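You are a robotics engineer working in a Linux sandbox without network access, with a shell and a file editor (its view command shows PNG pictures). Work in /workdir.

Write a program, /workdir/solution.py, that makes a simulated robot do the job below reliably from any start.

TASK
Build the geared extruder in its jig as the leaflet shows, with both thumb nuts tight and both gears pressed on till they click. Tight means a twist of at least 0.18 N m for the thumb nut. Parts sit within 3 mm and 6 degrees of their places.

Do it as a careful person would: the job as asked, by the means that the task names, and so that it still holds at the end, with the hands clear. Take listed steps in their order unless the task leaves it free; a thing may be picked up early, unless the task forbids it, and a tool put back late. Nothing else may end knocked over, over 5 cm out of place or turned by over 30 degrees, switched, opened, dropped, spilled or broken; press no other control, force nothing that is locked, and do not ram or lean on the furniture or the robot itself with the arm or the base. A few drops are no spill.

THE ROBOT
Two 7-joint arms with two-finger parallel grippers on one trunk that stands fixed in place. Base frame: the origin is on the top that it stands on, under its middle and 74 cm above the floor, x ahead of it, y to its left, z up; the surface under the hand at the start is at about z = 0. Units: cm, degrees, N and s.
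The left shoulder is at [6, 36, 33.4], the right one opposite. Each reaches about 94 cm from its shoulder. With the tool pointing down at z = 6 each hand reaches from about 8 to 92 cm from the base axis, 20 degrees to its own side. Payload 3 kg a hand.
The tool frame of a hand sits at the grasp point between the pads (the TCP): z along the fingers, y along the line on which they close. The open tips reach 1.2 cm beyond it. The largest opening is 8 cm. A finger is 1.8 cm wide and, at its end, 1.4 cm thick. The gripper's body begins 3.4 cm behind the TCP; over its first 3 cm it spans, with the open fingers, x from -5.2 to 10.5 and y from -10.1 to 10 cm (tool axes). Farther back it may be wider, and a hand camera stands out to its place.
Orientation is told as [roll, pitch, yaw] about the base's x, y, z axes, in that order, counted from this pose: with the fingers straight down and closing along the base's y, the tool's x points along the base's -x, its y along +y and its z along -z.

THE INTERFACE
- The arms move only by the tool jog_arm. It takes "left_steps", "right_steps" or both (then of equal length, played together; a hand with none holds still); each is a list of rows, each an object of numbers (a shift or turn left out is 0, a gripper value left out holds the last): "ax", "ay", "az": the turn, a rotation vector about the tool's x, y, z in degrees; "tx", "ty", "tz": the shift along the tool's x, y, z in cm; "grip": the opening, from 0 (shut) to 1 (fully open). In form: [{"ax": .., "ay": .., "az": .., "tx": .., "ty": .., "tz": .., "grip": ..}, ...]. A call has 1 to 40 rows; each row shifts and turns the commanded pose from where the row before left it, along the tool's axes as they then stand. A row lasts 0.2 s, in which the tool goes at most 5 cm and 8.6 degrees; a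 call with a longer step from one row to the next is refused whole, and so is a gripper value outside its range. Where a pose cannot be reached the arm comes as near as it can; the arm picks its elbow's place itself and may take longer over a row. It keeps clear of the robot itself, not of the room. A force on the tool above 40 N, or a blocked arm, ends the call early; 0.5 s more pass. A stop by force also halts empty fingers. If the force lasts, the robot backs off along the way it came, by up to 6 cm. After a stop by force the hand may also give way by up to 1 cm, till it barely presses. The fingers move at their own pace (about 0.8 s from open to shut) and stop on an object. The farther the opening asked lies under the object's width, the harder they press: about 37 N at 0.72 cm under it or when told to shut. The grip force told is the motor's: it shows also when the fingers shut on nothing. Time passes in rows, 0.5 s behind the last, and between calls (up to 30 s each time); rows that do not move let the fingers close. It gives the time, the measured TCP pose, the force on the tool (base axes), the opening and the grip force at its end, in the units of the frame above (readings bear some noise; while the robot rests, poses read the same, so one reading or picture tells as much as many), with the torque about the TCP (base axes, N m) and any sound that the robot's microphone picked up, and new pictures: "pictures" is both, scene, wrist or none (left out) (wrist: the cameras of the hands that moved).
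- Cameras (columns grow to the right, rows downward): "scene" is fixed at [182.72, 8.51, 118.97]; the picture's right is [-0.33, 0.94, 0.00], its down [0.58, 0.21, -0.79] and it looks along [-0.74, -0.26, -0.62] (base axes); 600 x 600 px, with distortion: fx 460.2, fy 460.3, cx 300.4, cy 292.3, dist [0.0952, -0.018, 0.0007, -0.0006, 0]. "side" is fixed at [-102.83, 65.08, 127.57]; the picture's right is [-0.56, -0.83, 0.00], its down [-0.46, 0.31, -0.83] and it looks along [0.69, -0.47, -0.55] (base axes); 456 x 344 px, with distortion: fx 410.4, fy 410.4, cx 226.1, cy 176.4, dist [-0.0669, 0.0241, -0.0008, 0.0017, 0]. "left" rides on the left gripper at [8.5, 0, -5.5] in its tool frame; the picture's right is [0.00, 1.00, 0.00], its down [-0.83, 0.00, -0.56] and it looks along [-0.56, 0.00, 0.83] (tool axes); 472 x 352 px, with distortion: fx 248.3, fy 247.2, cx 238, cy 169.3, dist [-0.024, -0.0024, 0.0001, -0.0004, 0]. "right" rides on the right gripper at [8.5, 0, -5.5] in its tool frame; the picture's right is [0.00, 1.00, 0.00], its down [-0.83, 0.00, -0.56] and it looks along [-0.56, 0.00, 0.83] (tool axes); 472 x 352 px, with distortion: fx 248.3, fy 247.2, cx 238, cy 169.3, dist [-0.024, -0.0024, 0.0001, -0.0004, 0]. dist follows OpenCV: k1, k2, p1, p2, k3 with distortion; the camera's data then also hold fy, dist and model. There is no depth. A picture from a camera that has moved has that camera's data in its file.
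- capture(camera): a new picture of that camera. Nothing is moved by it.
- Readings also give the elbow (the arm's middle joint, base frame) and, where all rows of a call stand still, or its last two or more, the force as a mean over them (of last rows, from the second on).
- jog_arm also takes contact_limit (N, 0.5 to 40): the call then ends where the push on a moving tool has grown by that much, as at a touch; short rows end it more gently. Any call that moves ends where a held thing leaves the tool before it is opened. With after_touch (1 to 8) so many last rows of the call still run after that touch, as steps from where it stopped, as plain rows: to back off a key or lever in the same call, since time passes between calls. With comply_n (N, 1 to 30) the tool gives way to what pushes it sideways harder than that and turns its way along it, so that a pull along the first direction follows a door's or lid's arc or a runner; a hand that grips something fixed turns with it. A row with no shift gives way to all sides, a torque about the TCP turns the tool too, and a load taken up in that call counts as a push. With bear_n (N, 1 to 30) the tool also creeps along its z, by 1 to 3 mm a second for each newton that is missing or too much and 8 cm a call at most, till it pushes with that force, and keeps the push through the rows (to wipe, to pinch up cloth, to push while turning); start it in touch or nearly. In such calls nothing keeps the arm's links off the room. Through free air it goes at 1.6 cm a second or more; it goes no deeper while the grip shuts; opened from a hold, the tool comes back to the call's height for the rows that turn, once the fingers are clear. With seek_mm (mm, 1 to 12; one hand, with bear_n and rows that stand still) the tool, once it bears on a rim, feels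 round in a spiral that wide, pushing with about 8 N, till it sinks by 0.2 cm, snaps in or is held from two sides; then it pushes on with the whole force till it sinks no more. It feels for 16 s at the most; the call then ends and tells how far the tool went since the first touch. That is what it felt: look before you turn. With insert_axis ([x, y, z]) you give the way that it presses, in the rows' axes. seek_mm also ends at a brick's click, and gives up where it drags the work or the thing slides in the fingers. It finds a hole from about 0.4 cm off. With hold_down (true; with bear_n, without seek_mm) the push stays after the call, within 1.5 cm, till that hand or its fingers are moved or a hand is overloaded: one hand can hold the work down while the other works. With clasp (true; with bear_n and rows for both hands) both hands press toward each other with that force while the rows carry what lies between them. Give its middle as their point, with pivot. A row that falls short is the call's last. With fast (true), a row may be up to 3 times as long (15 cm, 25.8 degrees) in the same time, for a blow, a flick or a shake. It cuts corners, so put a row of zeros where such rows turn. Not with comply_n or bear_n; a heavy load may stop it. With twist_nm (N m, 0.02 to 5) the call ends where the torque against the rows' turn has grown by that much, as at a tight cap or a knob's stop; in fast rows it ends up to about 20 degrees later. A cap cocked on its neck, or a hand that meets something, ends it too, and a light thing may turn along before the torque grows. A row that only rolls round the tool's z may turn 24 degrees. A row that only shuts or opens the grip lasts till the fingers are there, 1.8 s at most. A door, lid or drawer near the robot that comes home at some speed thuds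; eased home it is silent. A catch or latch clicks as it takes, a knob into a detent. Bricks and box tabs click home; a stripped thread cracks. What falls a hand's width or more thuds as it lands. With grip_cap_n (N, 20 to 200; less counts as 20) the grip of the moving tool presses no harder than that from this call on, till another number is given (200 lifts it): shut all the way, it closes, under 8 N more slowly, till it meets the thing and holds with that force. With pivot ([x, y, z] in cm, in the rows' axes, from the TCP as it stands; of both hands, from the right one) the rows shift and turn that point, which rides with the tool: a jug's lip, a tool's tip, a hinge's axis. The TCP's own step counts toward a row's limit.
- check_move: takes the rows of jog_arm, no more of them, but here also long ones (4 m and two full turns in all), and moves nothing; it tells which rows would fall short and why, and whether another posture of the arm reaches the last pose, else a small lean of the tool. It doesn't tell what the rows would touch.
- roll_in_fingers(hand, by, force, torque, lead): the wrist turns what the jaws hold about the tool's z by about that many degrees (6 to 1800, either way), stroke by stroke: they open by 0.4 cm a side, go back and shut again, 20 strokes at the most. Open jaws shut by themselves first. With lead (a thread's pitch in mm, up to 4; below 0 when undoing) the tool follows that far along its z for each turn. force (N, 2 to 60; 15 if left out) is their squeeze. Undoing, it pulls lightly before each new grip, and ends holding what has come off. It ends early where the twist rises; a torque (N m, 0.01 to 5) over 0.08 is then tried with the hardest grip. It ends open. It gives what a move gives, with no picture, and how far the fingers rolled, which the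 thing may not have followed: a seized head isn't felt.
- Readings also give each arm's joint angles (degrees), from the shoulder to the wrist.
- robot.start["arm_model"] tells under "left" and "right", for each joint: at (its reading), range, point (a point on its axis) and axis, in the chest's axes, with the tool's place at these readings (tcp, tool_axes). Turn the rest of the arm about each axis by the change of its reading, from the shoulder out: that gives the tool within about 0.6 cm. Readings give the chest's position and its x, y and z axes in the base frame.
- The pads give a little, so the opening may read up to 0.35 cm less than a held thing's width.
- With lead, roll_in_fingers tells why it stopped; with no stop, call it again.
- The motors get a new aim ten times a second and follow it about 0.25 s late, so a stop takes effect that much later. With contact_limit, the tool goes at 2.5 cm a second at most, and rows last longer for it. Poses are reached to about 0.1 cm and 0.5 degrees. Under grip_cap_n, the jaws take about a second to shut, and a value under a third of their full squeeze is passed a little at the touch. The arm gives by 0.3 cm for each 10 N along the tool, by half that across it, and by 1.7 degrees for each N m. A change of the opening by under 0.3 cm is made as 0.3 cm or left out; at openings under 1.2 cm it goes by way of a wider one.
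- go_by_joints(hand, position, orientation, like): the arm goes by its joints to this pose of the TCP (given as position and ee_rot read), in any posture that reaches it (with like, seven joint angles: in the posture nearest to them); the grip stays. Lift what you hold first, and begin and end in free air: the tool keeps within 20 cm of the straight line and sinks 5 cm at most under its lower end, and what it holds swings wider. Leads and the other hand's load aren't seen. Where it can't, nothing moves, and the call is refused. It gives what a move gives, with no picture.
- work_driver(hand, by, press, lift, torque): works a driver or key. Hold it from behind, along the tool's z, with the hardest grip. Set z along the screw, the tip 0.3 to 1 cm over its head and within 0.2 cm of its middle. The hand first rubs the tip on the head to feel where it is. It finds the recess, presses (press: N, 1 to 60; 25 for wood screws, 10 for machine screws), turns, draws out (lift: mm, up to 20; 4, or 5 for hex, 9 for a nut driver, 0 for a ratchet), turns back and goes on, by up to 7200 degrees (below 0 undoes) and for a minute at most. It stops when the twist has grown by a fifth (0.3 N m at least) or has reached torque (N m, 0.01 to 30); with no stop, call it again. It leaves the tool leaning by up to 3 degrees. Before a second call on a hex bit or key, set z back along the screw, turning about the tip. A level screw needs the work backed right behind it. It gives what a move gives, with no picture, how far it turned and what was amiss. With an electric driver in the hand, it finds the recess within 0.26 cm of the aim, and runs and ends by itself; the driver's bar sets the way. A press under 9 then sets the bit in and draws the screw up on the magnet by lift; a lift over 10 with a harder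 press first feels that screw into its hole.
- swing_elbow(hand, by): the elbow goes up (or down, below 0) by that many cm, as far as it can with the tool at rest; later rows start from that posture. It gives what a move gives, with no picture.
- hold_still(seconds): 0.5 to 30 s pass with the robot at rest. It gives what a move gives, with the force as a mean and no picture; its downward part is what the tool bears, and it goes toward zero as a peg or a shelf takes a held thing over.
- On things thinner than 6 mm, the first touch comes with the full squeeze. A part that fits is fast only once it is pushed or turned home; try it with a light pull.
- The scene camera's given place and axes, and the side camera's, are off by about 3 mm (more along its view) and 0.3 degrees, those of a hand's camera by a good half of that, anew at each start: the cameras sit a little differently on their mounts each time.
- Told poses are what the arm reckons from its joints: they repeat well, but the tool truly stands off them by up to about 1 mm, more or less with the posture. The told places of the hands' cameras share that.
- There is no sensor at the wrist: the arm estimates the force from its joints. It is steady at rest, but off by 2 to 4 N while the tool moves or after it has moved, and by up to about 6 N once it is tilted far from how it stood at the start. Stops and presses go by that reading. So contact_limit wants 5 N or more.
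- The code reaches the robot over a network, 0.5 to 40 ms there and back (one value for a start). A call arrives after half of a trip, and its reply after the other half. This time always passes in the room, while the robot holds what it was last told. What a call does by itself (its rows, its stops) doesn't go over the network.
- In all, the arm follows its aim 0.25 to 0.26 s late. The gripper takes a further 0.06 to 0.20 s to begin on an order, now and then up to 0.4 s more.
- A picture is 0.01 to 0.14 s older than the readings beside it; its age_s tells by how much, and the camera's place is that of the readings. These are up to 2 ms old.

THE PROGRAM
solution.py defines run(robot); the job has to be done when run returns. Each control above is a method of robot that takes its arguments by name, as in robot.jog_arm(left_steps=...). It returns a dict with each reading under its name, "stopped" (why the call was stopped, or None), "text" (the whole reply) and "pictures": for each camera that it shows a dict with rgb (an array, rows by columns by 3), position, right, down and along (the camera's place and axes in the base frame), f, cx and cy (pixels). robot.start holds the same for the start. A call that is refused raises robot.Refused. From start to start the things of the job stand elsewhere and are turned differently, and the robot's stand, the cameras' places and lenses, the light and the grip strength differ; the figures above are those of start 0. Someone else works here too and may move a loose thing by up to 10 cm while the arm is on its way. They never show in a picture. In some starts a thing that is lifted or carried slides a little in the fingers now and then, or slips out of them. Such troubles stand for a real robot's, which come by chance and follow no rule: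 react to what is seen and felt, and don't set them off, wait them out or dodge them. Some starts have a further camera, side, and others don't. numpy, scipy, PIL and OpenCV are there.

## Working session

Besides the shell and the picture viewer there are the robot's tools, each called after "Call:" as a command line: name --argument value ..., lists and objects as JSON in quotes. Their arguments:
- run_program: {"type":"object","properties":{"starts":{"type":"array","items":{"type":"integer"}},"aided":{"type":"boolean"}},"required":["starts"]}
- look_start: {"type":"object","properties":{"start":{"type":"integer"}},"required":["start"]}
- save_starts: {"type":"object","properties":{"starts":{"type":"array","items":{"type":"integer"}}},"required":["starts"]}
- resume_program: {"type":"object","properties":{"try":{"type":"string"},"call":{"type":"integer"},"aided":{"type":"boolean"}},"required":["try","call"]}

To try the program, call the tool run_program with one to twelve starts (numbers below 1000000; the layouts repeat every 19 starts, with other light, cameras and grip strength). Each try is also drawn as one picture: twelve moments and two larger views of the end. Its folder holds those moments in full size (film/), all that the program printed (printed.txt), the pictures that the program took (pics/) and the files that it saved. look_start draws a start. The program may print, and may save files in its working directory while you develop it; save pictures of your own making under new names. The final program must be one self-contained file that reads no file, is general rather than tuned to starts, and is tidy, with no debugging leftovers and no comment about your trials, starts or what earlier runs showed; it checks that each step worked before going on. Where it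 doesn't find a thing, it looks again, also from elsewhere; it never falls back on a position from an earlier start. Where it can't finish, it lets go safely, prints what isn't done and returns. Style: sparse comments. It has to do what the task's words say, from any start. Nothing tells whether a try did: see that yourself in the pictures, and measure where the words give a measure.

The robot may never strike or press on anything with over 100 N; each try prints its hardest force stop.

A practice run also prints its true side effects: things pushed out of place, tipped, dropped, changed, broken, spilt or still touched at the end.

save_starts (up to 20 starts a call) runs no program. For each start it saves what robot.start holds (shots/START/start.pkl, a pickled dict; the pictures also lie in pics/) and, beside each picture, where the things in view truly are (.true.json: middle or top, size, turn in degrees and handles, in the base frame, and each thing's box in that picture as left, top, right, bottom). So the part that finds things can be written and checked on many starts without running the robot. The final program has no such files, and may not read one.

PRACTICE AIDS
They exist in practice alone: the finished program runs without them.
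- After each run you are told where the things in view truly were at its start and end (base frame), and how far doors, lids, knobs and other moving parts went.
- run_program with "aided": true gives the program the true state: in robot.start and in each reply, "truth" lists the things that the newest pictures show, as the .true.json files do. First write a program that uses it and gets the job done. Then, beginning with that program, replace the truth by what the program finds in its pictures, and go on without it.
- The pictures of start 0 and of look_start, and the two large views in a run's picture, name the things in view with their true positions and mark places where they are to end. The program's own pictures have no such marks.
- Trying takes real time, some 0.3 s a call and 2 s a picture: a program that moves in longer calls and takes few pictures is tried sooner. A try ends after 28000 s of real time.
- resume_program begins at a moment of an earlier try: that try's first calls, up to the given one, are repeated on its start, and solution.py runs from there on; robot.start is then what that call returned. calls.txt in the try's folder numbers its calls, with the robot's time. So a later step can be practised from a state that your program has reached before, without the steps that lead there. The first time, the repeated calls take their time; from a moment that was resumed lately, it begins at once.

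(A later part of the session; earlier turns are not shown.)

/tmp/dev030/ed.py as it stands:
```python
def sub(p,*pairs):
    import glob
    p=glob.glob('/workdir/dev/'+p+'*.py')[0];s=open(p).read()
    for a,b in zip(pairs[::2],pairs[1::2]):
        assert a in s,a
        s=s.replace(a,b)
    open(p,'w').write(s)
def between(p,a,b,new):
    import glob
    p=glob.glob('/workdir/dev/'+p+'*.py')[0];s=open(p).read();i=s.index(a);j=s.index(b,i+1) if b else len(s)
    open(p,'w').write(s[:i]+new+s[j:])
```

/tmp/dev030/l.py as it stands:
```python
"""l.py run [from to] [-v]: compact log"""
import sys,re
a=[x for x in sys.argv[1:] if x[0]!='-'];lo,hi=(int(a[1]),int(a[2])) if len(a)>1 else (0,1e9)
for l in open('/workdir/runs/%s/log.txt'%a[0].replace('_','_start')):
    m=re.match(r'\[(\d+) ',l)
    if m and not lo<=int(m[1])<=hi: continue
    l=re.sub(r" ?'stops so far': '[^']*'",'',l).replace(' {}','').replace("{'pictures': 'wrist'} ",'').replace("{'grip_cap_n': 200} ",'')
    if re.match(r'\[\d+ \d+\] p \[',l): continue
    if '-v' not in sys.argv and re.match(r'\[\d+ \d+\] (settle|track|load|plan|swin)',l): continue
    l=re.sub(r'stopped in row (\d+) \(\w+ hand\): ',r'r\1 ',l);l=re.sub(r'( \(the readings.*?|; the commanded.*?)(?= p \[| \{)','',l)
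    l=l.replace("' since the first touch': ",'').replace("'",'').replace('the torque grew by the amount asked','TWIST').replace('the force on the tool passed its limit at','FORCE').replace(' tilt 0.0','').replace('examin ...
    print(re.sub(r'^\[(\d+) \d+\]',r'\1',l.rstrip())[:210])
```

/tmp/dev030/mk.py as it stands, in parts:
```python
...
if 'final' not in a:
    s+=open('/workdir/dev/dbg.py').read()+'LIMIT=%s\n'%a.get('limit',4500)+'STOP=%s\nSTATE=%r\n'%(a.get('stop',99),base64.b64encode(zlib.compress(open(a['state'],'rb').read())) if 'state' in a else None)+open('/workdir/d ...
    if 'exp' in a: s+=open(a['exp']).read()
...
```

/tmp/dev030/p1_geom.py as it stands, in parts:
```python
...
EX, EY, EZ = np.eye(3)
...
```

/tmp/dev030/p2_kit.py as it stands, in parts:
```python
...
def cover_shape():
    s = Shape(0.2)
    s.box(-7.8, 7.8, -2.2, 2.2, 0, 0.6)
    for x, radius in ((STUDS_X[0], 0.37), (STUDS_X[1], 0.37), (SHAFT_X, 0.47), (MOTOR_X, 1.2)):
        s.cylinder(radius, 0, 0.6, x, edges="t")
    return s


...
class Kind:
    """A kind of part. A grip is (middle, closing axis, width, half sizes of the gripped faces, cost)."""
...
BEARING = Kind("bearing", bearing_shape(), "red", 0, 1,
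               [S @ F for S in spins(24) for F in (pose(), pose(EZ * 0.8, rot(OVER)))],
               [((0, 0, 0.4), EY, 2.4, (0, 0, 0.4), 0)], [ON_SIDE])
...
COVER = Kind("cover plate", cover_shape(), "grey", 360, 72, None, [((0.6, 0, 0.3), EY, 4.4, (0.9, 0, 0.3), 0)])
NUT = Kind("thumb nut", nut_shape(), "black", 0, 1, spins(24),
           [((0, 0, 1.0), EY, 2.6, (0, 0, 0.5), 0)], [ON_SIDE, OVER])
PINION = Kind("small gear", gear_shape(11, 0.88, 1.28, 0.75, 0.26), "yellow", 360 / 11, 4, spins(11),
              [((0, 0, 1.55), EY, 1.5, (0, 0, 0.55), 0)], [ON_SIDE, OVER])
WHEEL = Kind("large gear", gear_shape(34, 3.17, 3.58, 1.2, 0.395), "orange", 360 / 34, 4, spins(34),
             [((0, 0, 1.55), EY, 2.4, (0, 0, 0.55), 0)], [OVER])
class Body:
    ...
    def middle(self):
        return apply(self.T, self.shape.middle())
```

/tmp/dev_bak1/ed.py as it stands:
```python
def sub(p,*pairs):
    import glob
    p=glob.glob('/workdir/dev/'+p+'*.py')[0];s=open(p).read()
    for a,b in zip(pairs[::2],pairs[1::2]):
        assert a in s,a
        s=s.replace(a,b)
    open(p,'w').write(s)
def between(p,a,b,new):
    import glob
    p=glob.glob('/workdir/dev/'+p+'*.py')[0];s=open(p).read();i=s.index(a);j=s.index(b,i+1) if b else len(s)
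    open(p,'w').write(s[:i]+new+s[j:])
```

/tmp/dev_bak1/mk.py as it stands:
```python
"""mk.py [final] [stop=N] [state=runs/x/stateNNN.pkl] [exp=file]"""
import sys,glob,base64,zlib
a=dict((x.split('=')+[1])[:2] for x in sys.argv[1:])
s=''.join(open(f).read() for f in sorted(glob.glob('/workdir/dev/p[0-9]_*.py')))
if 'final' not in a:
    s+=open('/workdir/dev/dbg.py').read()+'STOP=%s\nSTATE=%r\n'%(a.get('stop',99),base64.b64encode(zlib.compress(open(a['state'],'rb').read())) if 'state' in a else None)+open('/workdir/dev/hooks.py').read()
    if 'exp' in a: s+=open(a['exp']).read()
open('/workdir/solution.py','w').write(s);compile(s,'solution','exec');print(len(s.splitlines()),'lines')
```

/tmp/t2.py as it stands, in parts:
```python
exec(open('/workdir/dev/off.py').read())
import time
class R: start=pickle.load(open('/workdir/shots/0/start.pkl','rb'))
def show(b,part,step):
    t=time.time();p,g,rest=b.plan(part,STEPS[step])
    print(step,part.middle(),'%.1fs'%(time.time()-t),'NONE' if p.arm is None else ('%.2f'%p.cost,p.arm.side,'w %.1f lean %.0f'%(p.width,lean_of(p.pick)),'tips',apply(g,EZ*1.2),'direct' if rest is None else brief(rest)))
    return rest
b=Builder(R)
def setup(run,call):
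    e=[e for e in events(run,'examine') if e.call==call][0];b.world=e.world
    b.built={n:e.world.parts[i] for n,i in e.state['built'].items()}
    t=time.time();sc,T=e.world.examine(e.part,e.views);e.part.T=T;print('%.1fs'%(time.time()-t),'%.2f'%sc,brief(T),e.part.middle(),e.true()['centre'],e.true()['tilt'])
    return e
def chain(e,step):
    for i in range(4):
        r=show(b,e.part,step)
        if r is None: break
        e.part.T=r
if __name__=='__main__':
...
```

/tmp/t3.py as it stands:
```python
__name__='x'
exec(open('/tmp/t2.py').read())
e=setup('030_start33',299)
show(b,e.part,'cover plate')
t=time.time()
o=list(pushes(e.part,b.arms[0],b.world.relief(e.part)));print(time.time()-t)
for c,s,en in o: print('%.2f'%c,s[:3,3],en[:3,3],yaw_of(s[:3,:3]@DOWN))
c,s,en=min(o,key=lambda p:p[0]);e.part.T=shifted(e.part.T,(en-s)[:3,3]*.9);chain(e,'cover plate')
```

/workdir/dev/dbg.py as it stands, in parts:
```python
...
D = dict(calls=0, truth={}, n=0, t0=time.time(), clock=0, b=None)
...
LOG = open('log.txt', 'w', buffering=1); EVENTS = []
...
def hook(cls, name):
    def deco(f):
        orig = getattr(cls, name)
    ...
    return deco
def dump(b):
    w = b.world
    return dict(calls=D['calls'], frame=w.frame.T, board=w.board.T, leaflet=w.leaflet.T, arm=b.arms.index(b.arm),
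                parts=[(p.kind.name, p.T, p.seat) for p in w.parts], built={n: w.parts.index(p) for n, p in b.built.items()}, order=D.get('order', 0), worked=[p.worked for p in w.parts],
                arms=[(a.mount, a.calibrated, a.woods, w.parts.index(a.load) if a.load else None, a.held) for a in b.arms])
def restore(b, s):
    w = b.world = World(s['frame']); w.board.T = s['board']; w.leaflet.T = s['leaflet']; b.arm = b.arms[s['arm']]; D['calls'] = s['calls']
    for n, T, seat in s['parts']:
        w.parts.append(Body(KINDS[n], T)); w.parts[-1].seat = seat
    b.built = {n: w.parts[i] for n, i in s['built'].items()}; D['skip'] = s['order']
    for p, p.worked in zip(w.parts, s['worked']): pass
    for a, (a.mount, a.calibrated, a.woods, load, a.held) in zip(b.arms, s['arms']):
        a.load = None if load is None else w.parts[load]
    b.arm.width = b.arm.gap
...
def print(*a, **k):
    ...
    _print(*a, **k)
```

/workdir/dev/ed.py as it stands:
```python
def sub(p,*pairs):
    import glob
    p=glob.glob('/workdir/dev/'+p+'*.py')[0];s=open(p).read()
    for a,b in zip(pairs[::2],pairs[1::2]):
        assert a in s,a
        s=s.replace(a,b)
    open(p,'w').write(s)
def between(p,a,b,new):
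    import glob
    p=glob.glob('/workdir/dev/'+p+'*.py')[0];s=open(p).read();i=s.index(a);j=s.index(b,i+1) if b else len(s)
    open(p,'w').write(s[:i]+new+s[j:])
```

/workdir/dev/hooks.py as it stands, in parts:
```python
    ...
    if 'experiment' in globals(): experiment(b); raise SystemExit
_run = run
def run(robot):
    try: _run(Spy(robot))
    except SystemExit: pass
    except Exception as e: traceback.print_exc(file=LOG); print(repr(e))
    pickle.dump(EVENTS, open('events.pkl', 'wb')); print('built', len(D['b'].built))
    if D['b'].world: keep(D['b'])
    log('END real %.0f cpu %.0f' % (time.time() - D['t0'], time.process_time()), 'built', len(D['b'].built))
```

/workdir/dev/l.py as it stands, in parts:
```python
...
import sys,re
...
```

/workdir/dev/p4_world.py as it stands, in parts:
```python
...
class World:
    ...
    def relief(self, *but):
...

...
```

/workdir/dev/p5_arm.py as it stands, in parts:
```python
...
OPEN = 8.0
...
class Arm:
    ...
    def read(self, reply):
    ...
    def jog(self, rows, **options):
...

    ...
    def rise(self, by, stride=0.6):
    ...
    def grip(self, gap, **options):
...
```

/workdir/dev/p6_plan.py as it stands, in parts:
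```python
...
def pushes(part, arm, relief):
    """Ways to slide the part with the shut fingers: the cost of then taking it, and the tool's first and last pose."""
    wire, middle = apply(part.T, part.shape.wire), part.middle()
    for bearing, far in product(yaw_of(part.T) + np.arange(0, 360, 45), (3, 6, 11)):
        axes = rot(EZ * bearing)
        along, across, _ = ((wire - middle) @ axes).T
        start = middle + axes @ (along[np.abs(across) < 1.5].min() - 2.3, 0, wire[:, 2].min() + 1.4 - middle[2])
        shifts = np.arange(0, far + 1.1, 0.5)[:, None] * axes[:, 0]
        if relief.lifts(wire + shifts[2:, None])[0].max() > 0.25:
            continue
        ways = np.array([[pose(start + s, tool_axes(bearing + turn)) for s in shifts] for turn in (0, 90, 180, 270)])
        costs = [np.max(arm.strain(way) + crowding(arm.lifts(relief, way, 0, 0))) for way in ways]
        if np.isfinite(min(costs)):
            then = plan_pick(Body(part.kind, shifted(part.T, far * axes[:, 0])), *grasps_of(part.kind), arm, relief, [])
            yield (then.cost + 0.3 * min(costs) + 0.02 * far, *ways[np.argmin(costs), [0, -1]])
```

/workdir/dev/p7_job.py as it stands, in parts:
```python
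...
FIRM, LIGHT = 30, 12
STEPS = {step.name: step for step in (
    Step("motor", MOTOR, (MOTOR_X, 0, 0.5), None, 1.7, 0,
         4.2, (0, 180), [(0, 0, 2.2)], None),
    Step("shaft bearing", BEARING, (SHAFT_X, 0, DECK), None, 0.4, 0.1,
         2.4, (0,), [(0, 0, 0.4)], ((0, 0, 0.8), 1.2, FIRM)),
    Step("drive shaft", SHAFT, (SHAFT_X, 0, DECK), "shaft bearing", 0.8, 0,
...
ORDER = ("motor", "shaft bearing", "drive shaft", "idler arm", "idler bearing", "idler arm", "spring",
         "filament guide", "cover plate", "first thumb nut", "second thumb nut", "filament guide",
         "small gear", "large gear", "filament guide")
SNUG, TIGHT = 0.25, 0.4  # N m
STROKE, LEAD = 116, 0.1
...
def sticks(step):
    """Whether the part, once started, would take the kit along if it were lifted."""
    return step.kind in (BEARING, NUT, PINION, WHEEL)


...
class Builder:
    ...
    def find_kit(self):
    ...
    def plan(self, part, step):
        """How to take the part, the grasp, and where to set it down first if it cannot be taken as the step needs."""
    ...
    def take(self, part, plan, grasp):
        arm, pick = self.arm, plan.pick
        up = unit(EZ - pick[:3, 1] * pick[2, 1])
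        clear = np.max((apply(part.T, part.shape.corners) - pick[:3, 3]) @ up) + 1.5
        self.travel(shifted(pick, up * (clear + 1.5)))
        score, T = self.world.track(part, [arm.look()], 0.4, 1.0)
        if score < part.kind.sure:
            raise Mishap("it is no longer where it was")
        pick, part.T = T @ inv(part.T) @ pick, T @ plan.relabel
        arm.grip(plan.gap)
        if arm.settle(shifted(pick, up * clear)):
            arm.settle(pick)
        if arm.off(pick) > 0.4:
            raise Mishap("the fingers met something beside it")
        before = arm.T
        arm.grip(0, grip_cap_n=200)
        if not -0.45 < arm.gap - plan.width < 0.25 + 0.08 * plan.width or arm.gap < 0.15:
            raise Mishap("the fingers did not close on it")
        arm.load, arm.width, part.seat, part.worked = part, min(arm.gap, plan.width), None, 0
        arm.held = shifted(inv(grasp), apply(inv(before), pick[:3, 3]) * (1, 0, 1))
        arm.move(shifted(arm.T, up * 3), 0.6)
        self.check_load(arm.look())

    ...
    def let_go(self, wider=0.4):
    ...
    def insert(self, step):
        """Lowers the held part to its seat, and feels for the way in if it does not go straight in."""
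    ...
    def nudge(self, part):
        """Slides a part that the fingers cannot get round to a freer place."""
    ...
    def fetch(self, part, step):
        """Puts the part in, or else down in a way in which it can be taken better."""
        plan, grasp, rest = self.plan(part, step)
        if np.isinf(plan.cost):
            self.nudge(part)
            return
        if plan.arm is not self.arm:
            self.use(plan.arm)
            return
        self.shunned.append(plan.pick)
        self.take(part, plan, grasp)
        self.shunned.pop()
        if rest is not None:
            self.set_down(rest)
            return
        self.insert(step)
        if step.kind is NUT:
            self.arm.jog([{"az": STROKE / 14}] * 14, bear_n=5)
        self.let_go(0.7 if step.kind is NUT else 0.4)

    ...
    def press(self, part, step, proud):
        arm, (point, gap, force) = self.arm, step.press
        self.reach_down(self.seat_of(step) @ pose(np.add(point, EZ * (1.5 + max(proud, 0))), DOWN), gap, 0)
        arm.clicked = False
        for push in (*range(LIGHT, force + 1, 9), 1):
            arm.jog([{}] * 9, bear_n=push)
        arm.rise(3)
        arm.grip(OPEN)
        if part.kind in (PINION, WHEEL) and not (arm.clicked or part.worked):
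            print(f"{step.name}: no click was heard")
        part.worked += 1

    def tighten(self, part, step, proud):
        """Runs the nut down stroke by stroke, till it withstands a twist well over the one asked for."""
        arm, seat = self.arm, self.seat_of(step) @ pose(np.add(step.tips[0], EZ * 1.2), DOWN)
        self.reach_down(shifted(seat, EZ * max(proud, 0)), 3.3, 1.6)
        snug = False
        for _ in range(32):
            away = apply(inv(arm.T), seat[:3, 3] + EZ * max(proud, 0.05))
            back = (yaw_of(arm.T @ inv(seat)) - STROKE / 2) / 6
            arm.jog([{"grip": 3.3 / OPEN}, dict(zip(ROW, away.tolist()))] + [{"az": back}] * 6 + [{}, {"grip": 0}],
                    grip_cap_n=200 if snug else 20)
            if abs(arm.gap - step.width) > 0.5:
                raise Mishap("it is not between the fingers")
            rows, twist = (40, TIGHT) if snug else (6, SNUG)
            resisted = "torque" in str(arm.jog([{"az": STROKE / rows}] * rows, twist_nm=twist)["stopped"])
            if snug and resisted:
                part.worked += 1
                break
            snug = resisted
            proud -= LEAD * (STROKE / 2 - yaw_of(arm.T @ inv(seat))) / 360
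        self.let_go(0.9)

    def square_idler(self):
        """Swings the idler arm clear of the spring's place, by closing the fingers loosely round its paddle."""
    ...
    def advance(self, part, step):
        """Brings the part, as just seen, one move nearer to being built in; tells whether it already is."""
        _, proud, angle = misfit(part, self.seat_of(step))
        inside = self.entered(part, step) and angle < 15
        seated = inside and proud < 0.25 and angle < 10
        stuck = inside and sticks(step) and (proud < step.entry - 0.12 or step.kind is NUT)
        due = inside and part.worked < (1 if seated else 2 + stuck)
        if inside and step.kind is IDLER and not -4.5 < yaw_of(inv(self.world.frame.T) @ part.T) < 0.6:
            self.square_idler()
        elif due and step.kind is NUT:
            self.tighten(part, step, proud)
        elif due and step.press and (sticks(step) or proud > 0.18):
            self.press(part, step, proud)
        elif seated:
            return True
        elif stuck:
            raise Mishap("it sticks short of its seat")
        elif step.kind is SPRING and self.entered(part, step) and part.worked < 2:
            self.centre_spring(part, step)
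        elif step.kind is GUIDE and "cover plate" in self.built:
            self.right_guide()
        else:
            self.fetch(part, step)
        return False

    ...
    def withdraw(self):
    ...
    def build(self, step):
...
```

```bash
cd /workdir && cat > /tmp/t4.py <<'EOF'
__name__='x'
exec(open('/tmp/t2.py').read())
e=setup('030_start33',299)
r=b.world.relief()
h=r.maps[0][200:1000,250:700]
im=cv2.applyColorMap((h.clip(0,7)/7*255).astype(np.uint8),cv2.COLORMAP_JET)
cv2.imwrite('/tmp/a.png',np.rot90(im))
for p in b.world.parts: print(p.kind.name,p.middle())
EOF
OMP_NUM_THREADS=1 python3 /tmp/t4.py; sed -n 1,231p dev/p2_kit.py
```

```text
3.4s 0.43 [48.12 -2.18  0.8 ] yaw 0.1 tilt 0.0 [48.12 -2.18  1.1 ] [48.2, -2.1, 1.1] 0
large gear [17.41 13.66  1.76]
filament guide [45.82  8.74  4.12]
bearing [46.41  6.05  3.52]
bearing [44.12  6.08  4.3 ]
drive shaft [46.42  6.05  5.54]
small gear [26.77  7.75  1.91]
spring [42.2   8.09  3.57]
thumb nut [42.87 12.82  1.61]
thumb nut [ 44.3  -15.5    1.52]
motor [50.85  6.    4.5 ]
idler arm [44.02  6.81  4.02]
cover plate [48.12 -2.18  1.1 ]

# ---------------------------------------------------------------- the kit
# The kit's axes: origin under the frame's middle, x toward the motor's end, y toward FRONT.

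BOARD = 0.8
DECK, POST_TOP, STUD_TOP, COVER_TOP = 2.2, 4.4, 5.65, 5.0
MOTOR_X, SHAFT_X, STUDS_X = 3.19, -1.31, (-6.52, 6.61)
PIVOT, SOCKET, IDLER_PIN = (-3.71, -2.1), (-1.81, 2.25), (0.32, 2.1)
ALONG_X, ALONG_Y = pose(R=rot(EY * 90)), pose(R=rot(EX * -90))


def frame_shape():
    s = Shape(0.2)
    s.box(-7.77, 0.97, -2.96, 2.96, 0, DECK, edges="")
    s.box(5.41, 7.77, -2.96, 2.96, 0, DECK, edges="")
    for y in (-2.96, 2.21):
        s.box(0.9, 5.5, y, y + 0.75, 0, DECK, edges="")
    s.box(0.9, 5.5, -2.3, 2.3, 0, 0.5, edges="")
    s.loop(level(rectangle(-7.77, 7.77, -2.96, 2.96), DECK))
    s.loop(level(rectangle(0.97, 5.41, -2.21, 2.21), DECK))
    s.cylinder(1.495, DECK, 2.6, SHAFT_X, edges="t")
    s.ring(1.235, 2.6, SHAFT_X)
    x, y = SOCKET
    s.box(x - 0.93, x + 0.93, y - 0.73, y + 0.73, DECK, 2.71, edges="t")
    s.loop(level(rectangle(x - 0.77, x + 0.77, y - 0.57, y + 0.57), 2.71))
    for x in STUDS_X:
        s.cylinder(0.795, DECK, POST_TOP, x)
        s.cylinder(0.3, POST_TOP, STUD_TOP, x, edges="s")
    s.cylinder(0.3, DECK, 3.55, *PIVOT, edges="s")
    s.cylinder(0.2, 3.55, 3.7, *PIVOT, edges="t")
    s.box(-7.27, -6.88, 1.2, 2.82, DECK, 3.24, edges="ts")
    for y in (1.24, 2.77):
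        s.box(-6.88, -5.06, y - 0.08, y + 0.08, DECK, 2.61, edges="t")
    return s


def board_shape():
    s = Shape(0.5)
    s.box(-34, 34, -24.5, 9.5, -BOARD, 0, edges="t")
    for x0, x1, y0, y1 in ((13.9, 19.1, -1.6, 3.6), (21.4, 23.6, -17.9, -16.1)):
        for wall in ((x0, x1, y0, y0 + 0.3), (x0, x1, y1 - 0.3, y1), (x0, x0 + 0.3, y0, y1), (x1 - 0.3, x1, y0, y1)):
            s.box(*wall, 0, 0.45, edges="t")
    s.box(21.2, 22.8, 0.3, 1.7, 0, 0.9, edges="t")
    for y in (3.2, -2.6):
        s.box(26.2, 29.6, y - 0.35, y + 0.35, 0, 0.8, edges="t")
    for x in (-4.4, 4.4):
        s.box(x - 0.4, x + 0.4, -17.8, -12.2, 0, 1.0, edges="t")
    for x in (-8.45, 6.1):
        for y in (-3.65, 1.6):
            s.box(x, x + 2.35, y, y + 2.05, 0, 0.7, edges="")
    s.cylinder(0.89, 0, 0.9, 16.5, -9)
    for x in (22.5, 28):
        s.cylinder(0.6, 0, 0.8, x, -9)
        s.cylinder(0.3, 0.8, 1.4, x, -9)
    for x, y in ((-23.5, 2), (-16.5, 2), (-16.5, -6), (-24, -14)):
        s.cylinder(0.28, 0, 0.6, x, y)
    return s


def leaflet_shape():
    """Origin at the middle of its lower edge; it leans back toward -y."""
    s = Shape(0.6)
    s.box(-21, 21, -29.7, 0, -0.4, 0, at=pose(R=rot(EX * -62)), edges="t")
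    return s


def finger_shape(gap):
    """The fingers, in the tool's axes."""
    s = Shape()
    for turn in spins(2):
        at = turn @ pose(EY * gap / 2, np.c_[EY, EZ, EX])
        s.box(0, 1.5, -0.55, 1.2, -0.9, 0.9, at=at, edges="")
        s.prism(np.array([[0.8, -3.4], [2.7, -3.4], [2.7, -2], [1.5, -0.2], [0.5, -0.5]]), -1.05, 1.05, at, "")
    return s


def motor_shape():
    s = Shape()
    a, c = 1.99, 1.86
    outline = np.array([[a, -c], [a, c], [c, a], [-c, a], [-a, c], [-a, -c], [-c, -a], [c, -a]])
    s.prism(outline, 0.06, 0.95, edges="b")
    s.prism(outline, 0.95, 3.05, tint=True)
    s.prism(outline, 3.05, 3.76, edges="t")
    s.cylinder(1.08, 3.76, 4.04, edges="t")
    s.cylinder(0.245, 4.04, 6.35, edges="ts")
    for x, y in rectangle(-1.55, 1.55, -1.55, 1.55):
        s.ring(0.13, 3.87, x, y)
    return s


def bearing_shape():
    s = Shape(0.12)
    s.cylinder(1.19, 0, 0.8)
    s.cylinder(0.98, -0.004, 0.804, edges="", tint=True)
    s.cylinder(0.6, -0.008, 0.808, edges="")
    for z in (0, 0.8):
        for radius in (0.98, 0.6, 0.39):
            s.ring(radius, z)
    return s


def shaft_shape():
    s = Shape(0.1)
    s.cylinder(0.385, 0, 0.9, edges="bs")
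    s.cylinder(0.6, 0.9, 1.9, tint=True)
    s.cylinder(0.385, 1.9, 4.8, edges="ts")
    return s


def idler_shape():
    s = Shape(0.12)
    s.box(-0.7, 0.7, -0.69, 6.4, 0, 0.8, tint=True)
    s.box(-0.7, 0.58, 5.3, 6.38, 0.8, 1.99, edges="ts", tint=True)
    s.cylinder(0.372, 0.8, 1.7, *IDLER_PIN, edges="bs")
    s.cylinder(0.3, 1.7, 1.82, *IDLER_PIN, edges="t")
    for z in (0, 0.8):
        s.ring(0.325, z)
    return s


def guide_shape():
    s = Shape(0.1)
    s.box(-0.7, 0.7, -0.5, 0.5, 0, 2.0, tint=True)
    fitting = shifted(ALONG_Y, (-0.25, 0, 1.24))
    s.cylinder(0.44, 0.5, 1.15, at=fitting, edges="s")
    s.cylinder(0.32, 1.15, 1.53, at=fitting, edges="ts")
    return s


def spring_shape():
    s = Shape(0.1)
    s.cylinder(0.55, -1.0, 1.0, at=ALONG_X, tint=True)
    return s


def cover_shape():
    s = Shape(0.2)
    s.box(-7.8, 7.8, -2.2, 2.2, 0, 0.6)
    for x, radius in ((STUDS_X[0], 0.37), (STUDS_X[1], 0.37), (SHAFT_X, 0.47), (MOTOR_X, 1.2)):
        s.cylinder(radius, 0, 0.6, x, edges="t")
    return s


def nut_shape():
    s = Shape(0.12)
    s.cylinder(0.7, 0, 0.5, edges="bs", tint=True)
    s.cylinder(1.3, 0.5, 1.5, tint=True)
    for z in (0, 1.5):
        s.ring(0.32, z)
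    return s


def gear_shape(teeth, root, tip, hub, bore):
    s = Shape(0.13)
    s.cylinder(root, 0, 1.0, edges="", tint=True)
    s.cylinder(hub, 1.0, 2.1, edges="ts", tint=True)
    for z in (0, 2.1):
        s.ring(bore, z)
    tooth = np.array([[root - 0.03, -0.19], [tip, -0.05], [tip, 0.05], [root - 0.03, 0.19]])
    for i in range(teeth):
        at = pose(yaw=360 * i / teeth)
        s.prism(tooth, 0, 1.0, at, edges="", tint=True)
        for z, flank in product((0, 1.0), (tooth[:2], tooth[2:])):
            s.line(*apply(at, level(flank, z)))
    return s


def spins(n, axis=EZ):
    return [pose(R=rot(axis * 360 * i / n)) for i in range(n)]


class Kind:
    """A kind of part. A grip is (middle, closing axis, width, half sizes of the gripped faces, cost)."""

    def __init__(self, name, shape, colour, period=360, yaws=24, alike=None, grips=(), fallen=()):
        self.name, self.shape, self.colour, self.grips = name, shape, colour, grips
        self.sure = 0.3 if any(shape.tinted) else 0.2
        self.period, self.alike = period, alike or spins(1)
        self.upright = [rot(EZ * period * i / yaws) for i in range(yaws)]
        self.rests = [np.eye(3)] + [rot(turn) for turn in fallen]
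        self.fallen = [S[:3, :3] @ rest for rest in self.rests[1:] for S in spins(24)]

    def tilt(self, T, other):
        """The angle between the part's main axis in two poses."""
        axis = 0 if self.colour == "coil" else 2
        return min(angle_between((T @ S)[:3, axis], other[:3, axis]) for S in self.alike)

    def levelled(self, T):
        """The nearest pose in which the part would rest on a level surface."""
        ups = [(T @ S)[:3, :3] @ rest.T @ EZ for S in self.alike for rest in self.rests]
        return turned(self.shape, T, swing(max(ups, key=lambda up: up[2]), EZ) @ T[:3, :3])


ON_SIDE, OVER = EY * 90, EY * 180
FRAME = Kind("frame", frame_shape(), "grey", yaws=72)
KIT_BOARD = Kind("board", board_shape(), None)
LEAFLET = Kind("leaflet", leaflet_shape(), None)
MOTOR = Kind("motor", motor_shape(), "black", 90, 9, spins(4),
             [((0, 0, 2.8), EY, 4.2, (0.9, 0, 0.95), 0)]
             + [((0, 0, 5.5), S[:3, 1], 0.5, (0, 0, 0.8), 5) for S in spins(16)[:4]], [ON_SIDE])
BEARING = Kind("bearing", bearing_shape(), "red", 0, 1,
               [S @ F for S in spins(24) for F in (pose(), pose(EZ * 0.8, rot(OVER)))],
               [((0, 0, 0.4), EY, 2.4, (0, 0, 0.4), 0)], [ON_SIDE])
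SHAFT = Kind("drive shaft", shaft_shape(), "yellow", 0, 1, spins(24),
             [((0, 0, 3.6), EY, 0.77, (0, 0, 0.9), 0)], [ON_SIDE])
IDLER = Kind("idler arm", idler_shape(), "red", 360, 36, None,
             [((0, 0, 0.4), EX, 1.4, (0, 0.7, 0.4), 0), ((0, 2.6, 0.4), EX, 1.4, (0, 0.9, 0.4), 0.3),
              ((-0.06, 5.85, 1.4), EY, 1.1, (0.6, 0, 0.6), 1.5)], [ON_SIDE, -ON_SIDE, OVER])
GUIDE = Kind("filament guide", guide_shape(), "green", 360, 24, None,
             [((0, 0, 1.4), EX, 1.4, (0, 0.5, 0.6), 0), ((-0.25, 0.55, 1.25), EY, 2.1, (0.3, 0, 0.3), 1.0)],
             [ON_SIDE, -ON_SIDE, EX * 90, OVER])
SPRING = Kind("spring", spring_shape(), "coil", 180, 18, [S @ F for S in spins(24, EX) for F in spins(2)],
              [((0, 0, 0), EX, 2.2, (0, 0.45, 0.45), 0), ((0, 0, 0), EY, 1.2, (0.9, 0, 0), 0)], [ON_SIDE])
COVER = Kind("cover plate", cover_shape(), "grey", 360, 72, None, [((0.6, 0, 0.3), EY, 4.4, (0.9, 0, 0.3), 0)])
NUT = Kind("thumb nut", nut_shape(), "black", 0, 1, spins(24),
           [((0, 0, 1.0), EY, 2.6, (0, 0, 0.5), 0)], [ON_SIDE, OVER])
PINION = Kind("small gear", gear_shape(11, 0.88, 1.28, 0.75, 0.26), "yellow", 360 / 11, 4, spins(11),
              [((0, 0, 1.55), EY, 1.5, (0, 0, 0.55), 0)], [ON_SIDE, OVER])
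WHEEL = Kind("large gear", gear_shape(34, 3.17, 3.58, 1.2, 0.395), "orange", 360 / 34, 4, spins(34),
             [((0, 0, 1.55), EY, 2.4, (0, 0, 0.55), 0)], [OVER])


class Body:
    def __init__(self, kind, T, shape=None):
        self.kind, self.shape, self.T = kind, shape or kind.shape, T
        self.seat = None  # its pose in the kit's axes, once it is built in
        self.worked = 0  # how often it was pressed or tightened where it is

    def middle(self):
        return apply(self.T, self.shape.middle())
```

View /tmp/a.png

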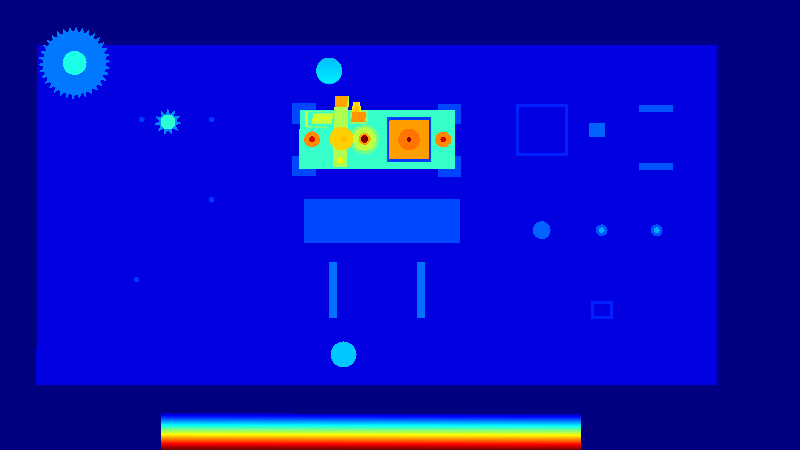

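```bash
cd /workdir && cat > /tmp/e1.py <<'EOF'
exec(open('dev/ed.py').read())
sub('p2','''COVER = Kind("cover plate", cover_shape(), "grey", 360, 72, None, [((0.6, 0, 0.3), EY, 4.4, (0.9, 0, 0.3), 0)])''',
'''COVER = Kind("cover plate", cover_shape(), "grey", 360, 72, None,
             [((x, 0, 0.3), EY, 4.4, (0.9, 0, 0.3), 0.4 * abs(x)) for x in (0.6, -4, 4, -6.6, 6.6)])''')
sub('p6','(3, 6, 11)','(2.5, 5, 8, 11)')
EOF
python3 /tmp/e1.py; OMP_NUM_THREADS=1 python3 /tmp/t3.py
```

```text
2.5s 0.43 [48.12 -2.18  0.8 ] yaw 0.1 tilt 0.0 [48.12 -2.18  1.1 ] [48.2, -2.1, 1.1] 0
cover plate [48.12 -2.18  1.1 ] 4.5s ('10.93', 'left', 'w 4.4 lean 30', 'tips', array([6.34, 0.  , 0.45]), '[34.61 -7.03  0.8 ] yaw -150.0 tilt 0.0')
1.5771608352661133
3.89 [38.02 -2.19  2.2 ] [41.52 -2.19  2.2 ] -89.92805373016125
5.48 [58.22 -2.16  2.2 ] [54.72 -2.17  2.2 ] -89.92805373016118
cover plate [51.27 -2.17  1.1 ] 2.8s ('6.60', 'left', 'w 4.4 lean 0', 'tips', array([6.9, 0. , 0.1]), '[34.61 -7.03  0.8 ] yaw -120.0 tilt 0.0')
cover plate [34.61 -7.03  1.1 ] 0.0s ('1.10', 'left', 'w 4.4 lean 0', 'tips', array([0.6 , 0.  , 0.15]), 'direct')
```

```bash
cd /workdir && cat > /tmp/x1.py <<'EOF'
def experiment(b):
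    part=[p for p in b.world.parts if p.kind is COVER][0]
    b.nudge(part)
    D['skip']=0
    b.build(STEPS['cover plate'])
EOF
python3 dev/mk.py state=runs/030_start33/state302.pkl exp=/tmp/x1.py; cat dev/exall.py dev/spall.py; (OMP_NUM_THREADS=1 nohup python3 dev/exall.py 030 > /tmp/ex030.txt 2>&1 &); grep -n "^ *30[0-3]" runs/030_start33/calls.txt | cut -c1-150
```

```text
1931 lines
loads; undefined: set()
"""exall.py runs... : replays examine on all logged events"""
exec(open('/workdir/dev/off.py').read())
import time,collections,multiprocessing as mp
cv2.setNumThreads(1)
def one(run):
    out=[]
    for e in events(run,'examine'):
        if ONLY and e.kind.name not in ONLY: continue
        if e.call>CUT.get(run,1e9): break
        t0=time.process_time();sc,T=e.world.examine(e.part,e.views);t=e.true(T)
        if hasattr(e,'_v'): del e._v
        c=apply(T,e.kind.shape.corners);m=apply(T,e.kind.shape.middle())
        out.append((e.kind.name,run,e.call,sc,m-t['centre'] if t else np.full(3,9.),T,t,time.process_time()-t0))
    return out
CUT={'026_start3':500,'026_start8':431,'026_start5':263,'026_start11':310,'026_start7':55,'024_start1':200,'024_start6':200,'024_start2':300}
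ONLY=[a[2:] for a in sys.argv[1:] if a[:2]=='k=']
runs=[d.split('/')[-1] for r in sys.argv[1:] if r[:2]!='k=' for d in sorted(glob.glob('/workdir/runs/%s*'%r))]
res=sum(mp.Pool(2).map(one,runs,1),[]);pickle.dump(res,open('/tmp/exall.pkl','wb'))
for k in sorted({r[0] for r in res}):
    v=[r for r in res if r[0]==k];good=[r for r in v if norm(r[4])<1];e=np.array([r[4] for r in good])
    print(k,len(good),'rms',np.sqrt((e**2).mean(0)),'sc %.2f..%.2f'%(min(r[3] for r in good),max(r[3] for r in good)),'t %.1f'%np.mean([r[7] for r in v]),
      'worst',' '.join('%s:%d(%.2f)'%(r[1].replace('start',''),r[2],abs(r[4]).max()) for r in sorted(good,key=lambda r:-abs(r[4]).max())[:3] if abs(r[4]).max()>.17),'| absent',np.array([r[3] for r in v if norm(r[4])>=1]))
"""spall.py runs...: replays the first survey"""
exec(open('/workdir/dev/off.py').read())
import time,multiprocessing as mp,json
cv2.setNumThreads(1)
def one(run):
    ev=events(run,'spot');e=ev[0];w=e.world;out=[];n=int(run.split('start')[1])%19
    tr=[t for f in glob.glob('/workdir/shots/%d/**/*.true.json'%n,recursive=True) for j in [json.load(open(f))] for t in (j['things'] if isinstance(j,dict) else j)]
    for kind in WANTED:
        sc,T=w.spot(kind,e.views)
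        d=99 if T is None else min([norm(apply(T,kind.shape.middle())-t['centre']) for t in tr if t['name']==NM.get(kind.name,kind.name) and 'centre' in t] or [-1])
        out.append((kind.name,run,sc,d))
        if sc>1.4*kind.sure: w.parts.append(Body(kind,T))
    return out
runs=[d.split('/')[-1] for r in sys.argv[1:] for d in sorted(glob.glob('/workdir/runs/%s*'%r))]
res=sum(mp.Pool(2).map(one,runs,1),[])
for k in sorted({r[0] for r in res}):
    v=[r for r in res if r[0]==k]
    print(k,np.sort([r[2] for r in v if r[3]<1.2])[:4],'FALSE',[(r[1].replace('start',''),round(float(r[2]),2),round(float(r[3]),1)) for r in v if r[3]>=1.2])
300:300 753.0 s jog_arm
301:301 755.4 s jog_arm
302:302 756.3 s jog_arm
303:303 758.6 s jog_arm
```

Call:
resume_program --try "030_start33" --call 302 --aided true

```text
start 33: the program ran to its end; ended at 892 s after 50 calls; force stops 0; side effects: none; picture: runs/031_start33/film.png
truly, at the start (base frame, cm): extruder motor middle [67.9, -15.3, 4.0], turned -88.0 degrees; sealed bearing middle [75.7, -3.0, 2.0], turned -180.0 degrees; drive shaft middle [64.2, -3.0, 3.4], turned -180.0 degrees; idler arm middle [62.3, -10.7, 1.8], turned 90.0 degrees; sealed bearing middle [70.2, -3.0, 2.0], turned -180.0 degrees; idler spring middle [78.9, 2.7, 1.4], turned -82.0 degrees; filament guide middle [55.3, -14.9, 1.8], turned -91.0 degrees; cover plate middle [47.7, -9.0, 2.1], turned -180.0 degrees; thumb nut middle [44.4, -15.4, 1.6], turned 124.0 degrees; thumb nut middle [43.0, 12.9, 1.6], turned -27.0 degrees; small gear middle [26.8, 7.8, 1.9], turned 158.0 degrees; large gear middle [17.4, 13.6, 1.9], turned -151.0 degrees; extruder leaflet middle [45.0, -30.9, 13.3], turned 180.0 degrees; extruder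 frame middle [47.7, 6.0, 3.6], turned -180.0 degrees; extruder kit board middle [47.7, -1.5, 1.0], turned -180.0 degrees
truly, at the end (base frame, cm): extruder motor middle [50.9, 6.1, 4.5], turned 0.0 degrees; sealed bearing middle [44.4, 6.1, 4.2], turned 101.0 degrees; drive shaft middle [46.5, 6.1, 5.5], turned -100.0 degrees; idler arm middle [44.1, 6.8, 4.0], turned 180.0 degrees; sealed bearing middle [46.5, 6.1, 3.4], turned -109.0 degrees; idler spring middle [42.0, 8.1, 3.6], turned 1.0 degrees; filament guide middle [45.9, 8.8, 4.0], turned 180.0 degrees; cover plate middle [47.7, 6.0, 5.5], turned 180.0 degrees; thumb nut middle [44.4, -15.4, 1.6], turned 124.0 degrees; thumb nut middle [43.0, 12.9, 1.6], turned -27.0 degrees; small gear middle [26.8, 7.8, 1.9], turned 158.0 degrees; large gear middle [17.4, 13.6, 1.9], turned -151.0 degrees; extruder frame middle [47.7, 6.1, 3.6], turned -180.0 degrees; extruder kit board middle [47.7, -1.5, 1.0], turned -180.0 degrees; extruder leaflet middle [45.0, -30.9, 13.3], turned 180.0 degrees; patchbay kit board middle [47.7, -3.0, -24.0], turned -180.0 degrees
built 8
```

```bash
cd /workdir; python3 dev/l.py 031_33 0 999 -v | cut -c1-220; cat /tmp/ex030.txt
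```

```text
302 >> nudge
305 settle [-3 0 0 3]
306 settle [-5 -2 -9 4]
310 === STEP 0 cover plate real 920
310 plan 5.96 left gap 5.8 yaw 0 lean 0 tips [6.6 0. 0.1] via [34.61 -7.03 0.8] yaw -120.0
314 ex cover plate 0.44 [50.63 -2.17 0.83] yaw -0.0 | true [50.7 -2.1 1.1] yaw -180.0 tilt 0 err [-0.07 -0.07 0.03]
314 plan 6.30 left gap 5.8 yaw -0 lean 0 tips [6.9 0. 0.1] via [34.61 -7.03 0.8] yaw -120.0
316 track cover plate 0.41 moved [0.07 0.02 0.] 0.1
318 settle [0 -5 -10 2]
319 settle [-6 2 7 2]
322 load gap 4.33 score 0.40 change [0.02 -0.02 0.] [0. 0.06 -0.06] | true [50.7 -2.1 4.1] yaw -180.0 tilt 0 err [-0. -0.03 -0.05]
322 >> set_down
324 load gap 4.33 score 0.34 change [-0. 0.01 0.] [0. 0.03 -0.03] | true [34.8 -7.1 3.1] yaw 60.0 tilt 0 err [-0.13 -0.01 -0.]
325 settle [-3 1 -2 3]
326 TOUCH p [31.19 -12.96 2.24] F [0.5 -1.8 1.7] Tz -0.16 gap 4.33
329 plan 0.80 left gap 5.8 yaw -120 lean 0 direct
333 ex cover plate 0.35 [34.66 -7.02 0.83] yaw -120.2 | true [34.8 -7.0 1.1] yaw 60.0 tilt 0 err [-0.14 -0.02 0.03]
333 plan 0.80 left gap 5.8 yaw -120 lean 0 direct
335 track cover plate 0.40 moved [-0.02 -0.01 0.] -0.2
337 settle [1 -5 8 4]
338 settle [5 1 -4 3]
341 load gap 4.29 score 0.39 change [-0.02 -0.02 -0.] [0. 0.02 -0.14] | true [34.7 -7.0 4.1] yaw 60.0 tilt 0 err [-0.07 -0.07 -0.01]
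343 load gap 4.29 score 0.31 change [0.01 -0.03 0.] [0. -0.03 -0.04] | true [47.7 6.1 9.9] yaw 180.0 tilt 2 err [0.01 -0.12 0.29]
343 track frame 0.45 moved [0.03 0.02 -0.] 0.0
344 settle [-3 -2 5 2]
345 TOUCH p [48.24 6.03 6.77] F [-1.5 0.4 3.3] Tz -0.13 gap 4.29
345 inserted None at [-0.03 -0.04 0.27] yaw -0.2 tilt 0.3
352 track frame 0.47 moved [-0.04 -0.01 -0.] 0.0
352 ex cover plate 0.49 [47.62 6. 5.26] yaw -0.5 | true [47.7 6.0 5.5] yaw 180.0 tilt 0 err [-0.08 0. 0.06]
352 MISFIT [0.04 0.06 0.42] kit [-0.04 -0.02 4.46] yaw -0.4
352 PRINT built 8
352 END real 1089 cpu 38 built 8
bearing 60 rms [0.04 0.05 0.08] sc 0.70..0.85 t 1.2 worst 030_37:177(0.19) | absent []
cover plate 25 rms [0.05 0.05 0.04] sc 0.37..0.53 t 1.7 worst  | absent [0.16]
drive shaft 24 rms [0.04 0.04 0.03] sc 0.44..0.73 t 2.7 worst  | absent []
filament guide 35 rms [0.05 0.05 0.07] sc 0.49..0.79 t 4.9 worst 030_36:575(0.27) | absent []
idler arm 62 rms [0.04 0.06 0.03] sc 0.56..0.78 t 2.6 worst  | absent [0.34]
large gear 30 rms [0.13 0.04 0.09] sc 0.32..0.80 t 2.3 worst 030_31:504(0.63) 030_24:518(0.18) | absent []
motor 22 rms [0.05 0.05 0.05] sc 0.51..0.67 t 3.4 worst  | absent [0.25 0.35 0.32 0.19 0.33 0.27 0.33]
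small gear 24 rms [0.06 0.03 0.05] sc 0.61..0.75 t 2.3 worst  | absent []
spring 23 rms [0.09 0.06 0.12] sc 0.50..0.70 t 3.1 worst 030_24:204(0.23) 030_37:185(0.19) 030_31:205(0.19) | absent [0.27]
thumb nut 53 rms [0.04 0.04 0.05] sc 0.40..0.84 t 2.9 worst  | absent [0.11]
```

```bash
cd /workdir && grep -c "no click" runs/030_*/log.txt | tr '\n' ' '; grep -h "heard" runs/030_*/log.txt | sed -E 's/^\[[0-9 ]+\] //; s/ p \[.*//' | sort | uniq -c | sort -rn | head -20; grep -h PRINT runs/030_start{20,22,24,25,31,35,36,37}/log.txt | sed -E 's/^\[[0-9 ]+\] //' | sort | uniq -c
```

```text
runs/030_start20/log.txt:0 runs/030_start21/log.txt:0 runs/030_start22/log.txt:0 runs/030_start24/log.txt:0 runs/030_start25/log.txt:0 runs/030_start29/log.txt:0 runs/030_start31/log.txt:0 runs/030_start33/log.txt:0 runs/030_start34/log.txt:0 runs/030_start35/log.txt:0 runs/030_start36/log.txt:0 runs/030_start37/log.txt:0      10 {'bear_n': 21} {'heard': 'snap'}
      6 {'bear_n': 30} {'heard': 'snap'}
      8 PRINT The extruder is built.
      8 PRINT built 12
      1 PRINT cover plate: it slipped out of the fingers
      3 PRINT large gear: it slipped out of the fingers
```

```bash
cd /workdir && cat > /tmp/e1.py <<'EOF'
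exec(open('dev/ed.py').read())
sub('p2','''        self.worked = 0  # how often it was pressed or tightened where it is
''','''        self.worked = 0  # how often it was pressed or tightened where it is
        self.locked = False  # whether it has clicked home or withstood the twist
''')
sub('p7','''        self.insert(step)
        if step.kind is NUT:''','''        self.arm.clicked = False
        self.insert(step)
        if step.kind is NUT:''',
'''        arm.clicked = False
        for push in (*range(LIGHT, force + 1, 9), 1):
            arm.jog([{}] * 9, bear_n=push)
        arm.rise(3)
        arm.grip(OPEN)
        if part.kind in (PINION, WHEEL) and not (arm.clicked or part.worked):
            print(f"{step.name}: no click was heard")
        part.worked += 1
''','''        for push in range(LIGHT, force + 1, 9):
            arm.jog([{}] * 9, bear_n=push)
        if step.kind in LOCKING and not arm.clicked:
            arm.jog([{"tz": 0.04}] * 4)
        arm.jog([{}] * 9, bear_n=1)
        part.worked, part.locked = part.worked + 1, arm.clicked
        arm.rise(3)
        arm.grip(OPEN)
''','''            if snug and resisted:
                part.worked += 1
                break
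''','''            part.locked = snug and resisted
            if part.locked:
                break
''','''        self.let_go(0.9)

    def square''','''        part.worked += 1
        self.let_go(0.9)

    def square''','''        due = inside and part.worked < (1 if seated else 2 + stuck)
''','''        fast = seated and (part.locked or step.kind not in LOCKING)
        due = inside and part.worked < (1 if fast else 2 + stuck)
''','''        arm.load, arm.width, part.seat, part.worked = part, min(arm.gap, plan.width), None, 0
''','''        arm.load, arm.width = part, min(arm.gap, plan.width)
        part.seat, part.worked, part.locked = None, 0, False
''','''SNUG, TIGHT = 0.25''','''LOCKING = {NUT: "is not tight", PINION: "has not clicked", WHEEL: "has not clicked"}
SNUG, TIGHT = 0.25''','''    return step.kind in (BEARING, NUT, PINION, WHEEL)''','''    return step.kind is BEARING or step.kind in LOCKING''')
between('p7','def run(robot):',None,'''def run(robot):
    builder = Builder(robot)
    try:
        builder.find_kit()
        for name in ORDER:
            builder.build(STEPS[name])
    except Exception as error:
        print(f"Stopped: {error}.")
    builder.withdraw()
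    faults = [f"the {name} is not built in" for name in STEPS if name not in builder.built]
    faults += [f"the {name} {LOCKING[p.kind]}" for name, p in builder.built.items() if p.kind in LOCKING and not p.locked]
    print(f"Not done: {'; '.join(faults)}." if faults else "The extruder is built.")
''')
s=open('dev/dbg.py').read()
s=s.replace("worked=[p.worked for p in w.parts],","worked=[p.worked for p in w.parts], locked=[p.locked for p in w.parts],").replace("    for p, p.worked in zip(w.parts, s['worked']): pass\n","    for p, p.worked in zip(w.parts, s['worked']): pass\n    for p, p.locked in zip(w.parts, s.get('locked', s['worked'])): pass\n");open('dev/dbg.py','w').write(s)
EOF
python3 /tmp/e1.py; python3 dev/mk.py limit=5500; OMP_NUM_THREADS=1 timeout 560 python3 dev/spall.py 030
```

```text
1934 lines
loads; undefined: set()
bearing [1. 1. 1. 1.] FALSE []
cover plate [1. 1. 1. 1.] FALSE []
drive shaft [1. 1. 1. 1.] FALSE []
filament guide [0.55 0.64 0.65 0.65] FALSE []
idler arm [0.47 0.65 0.66 0.67] FALSE []
large gear [0.53 0.54 0.57 0.59] FALSE []
motor [0.6  0.61 0.62 0.62] FALSE []
small gear [0.56 0.59 0.59 0.59] FALSE []
spring [0.59 0.6  0.61 0.62] FALSE []
thumb nut [0.62 0.72 0.73 0.75] FALSE []
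```

```bash
cd /workdir && python3 - <<'EOF'
s=open('dev/hooks.py').read()
s=s.replace("_run = run\n","""for _n in ('build', 'find_kit'):
    @hook(Builder, _n)
    def _(orig, b, *a):
        try: return orig(b, *a)
        except Mishap: raise
        except Exception: traceback.print_exc(file=LOG); raise
_run = run
""");open('dev/hooks.py','w').write(s)
EOF
python3 dev/mk.py limit=5500; rm -rf /tmp/dev032; cp -r dev /tmp/dev032
```

```text
1940 lines
loads; undefined: set()
```

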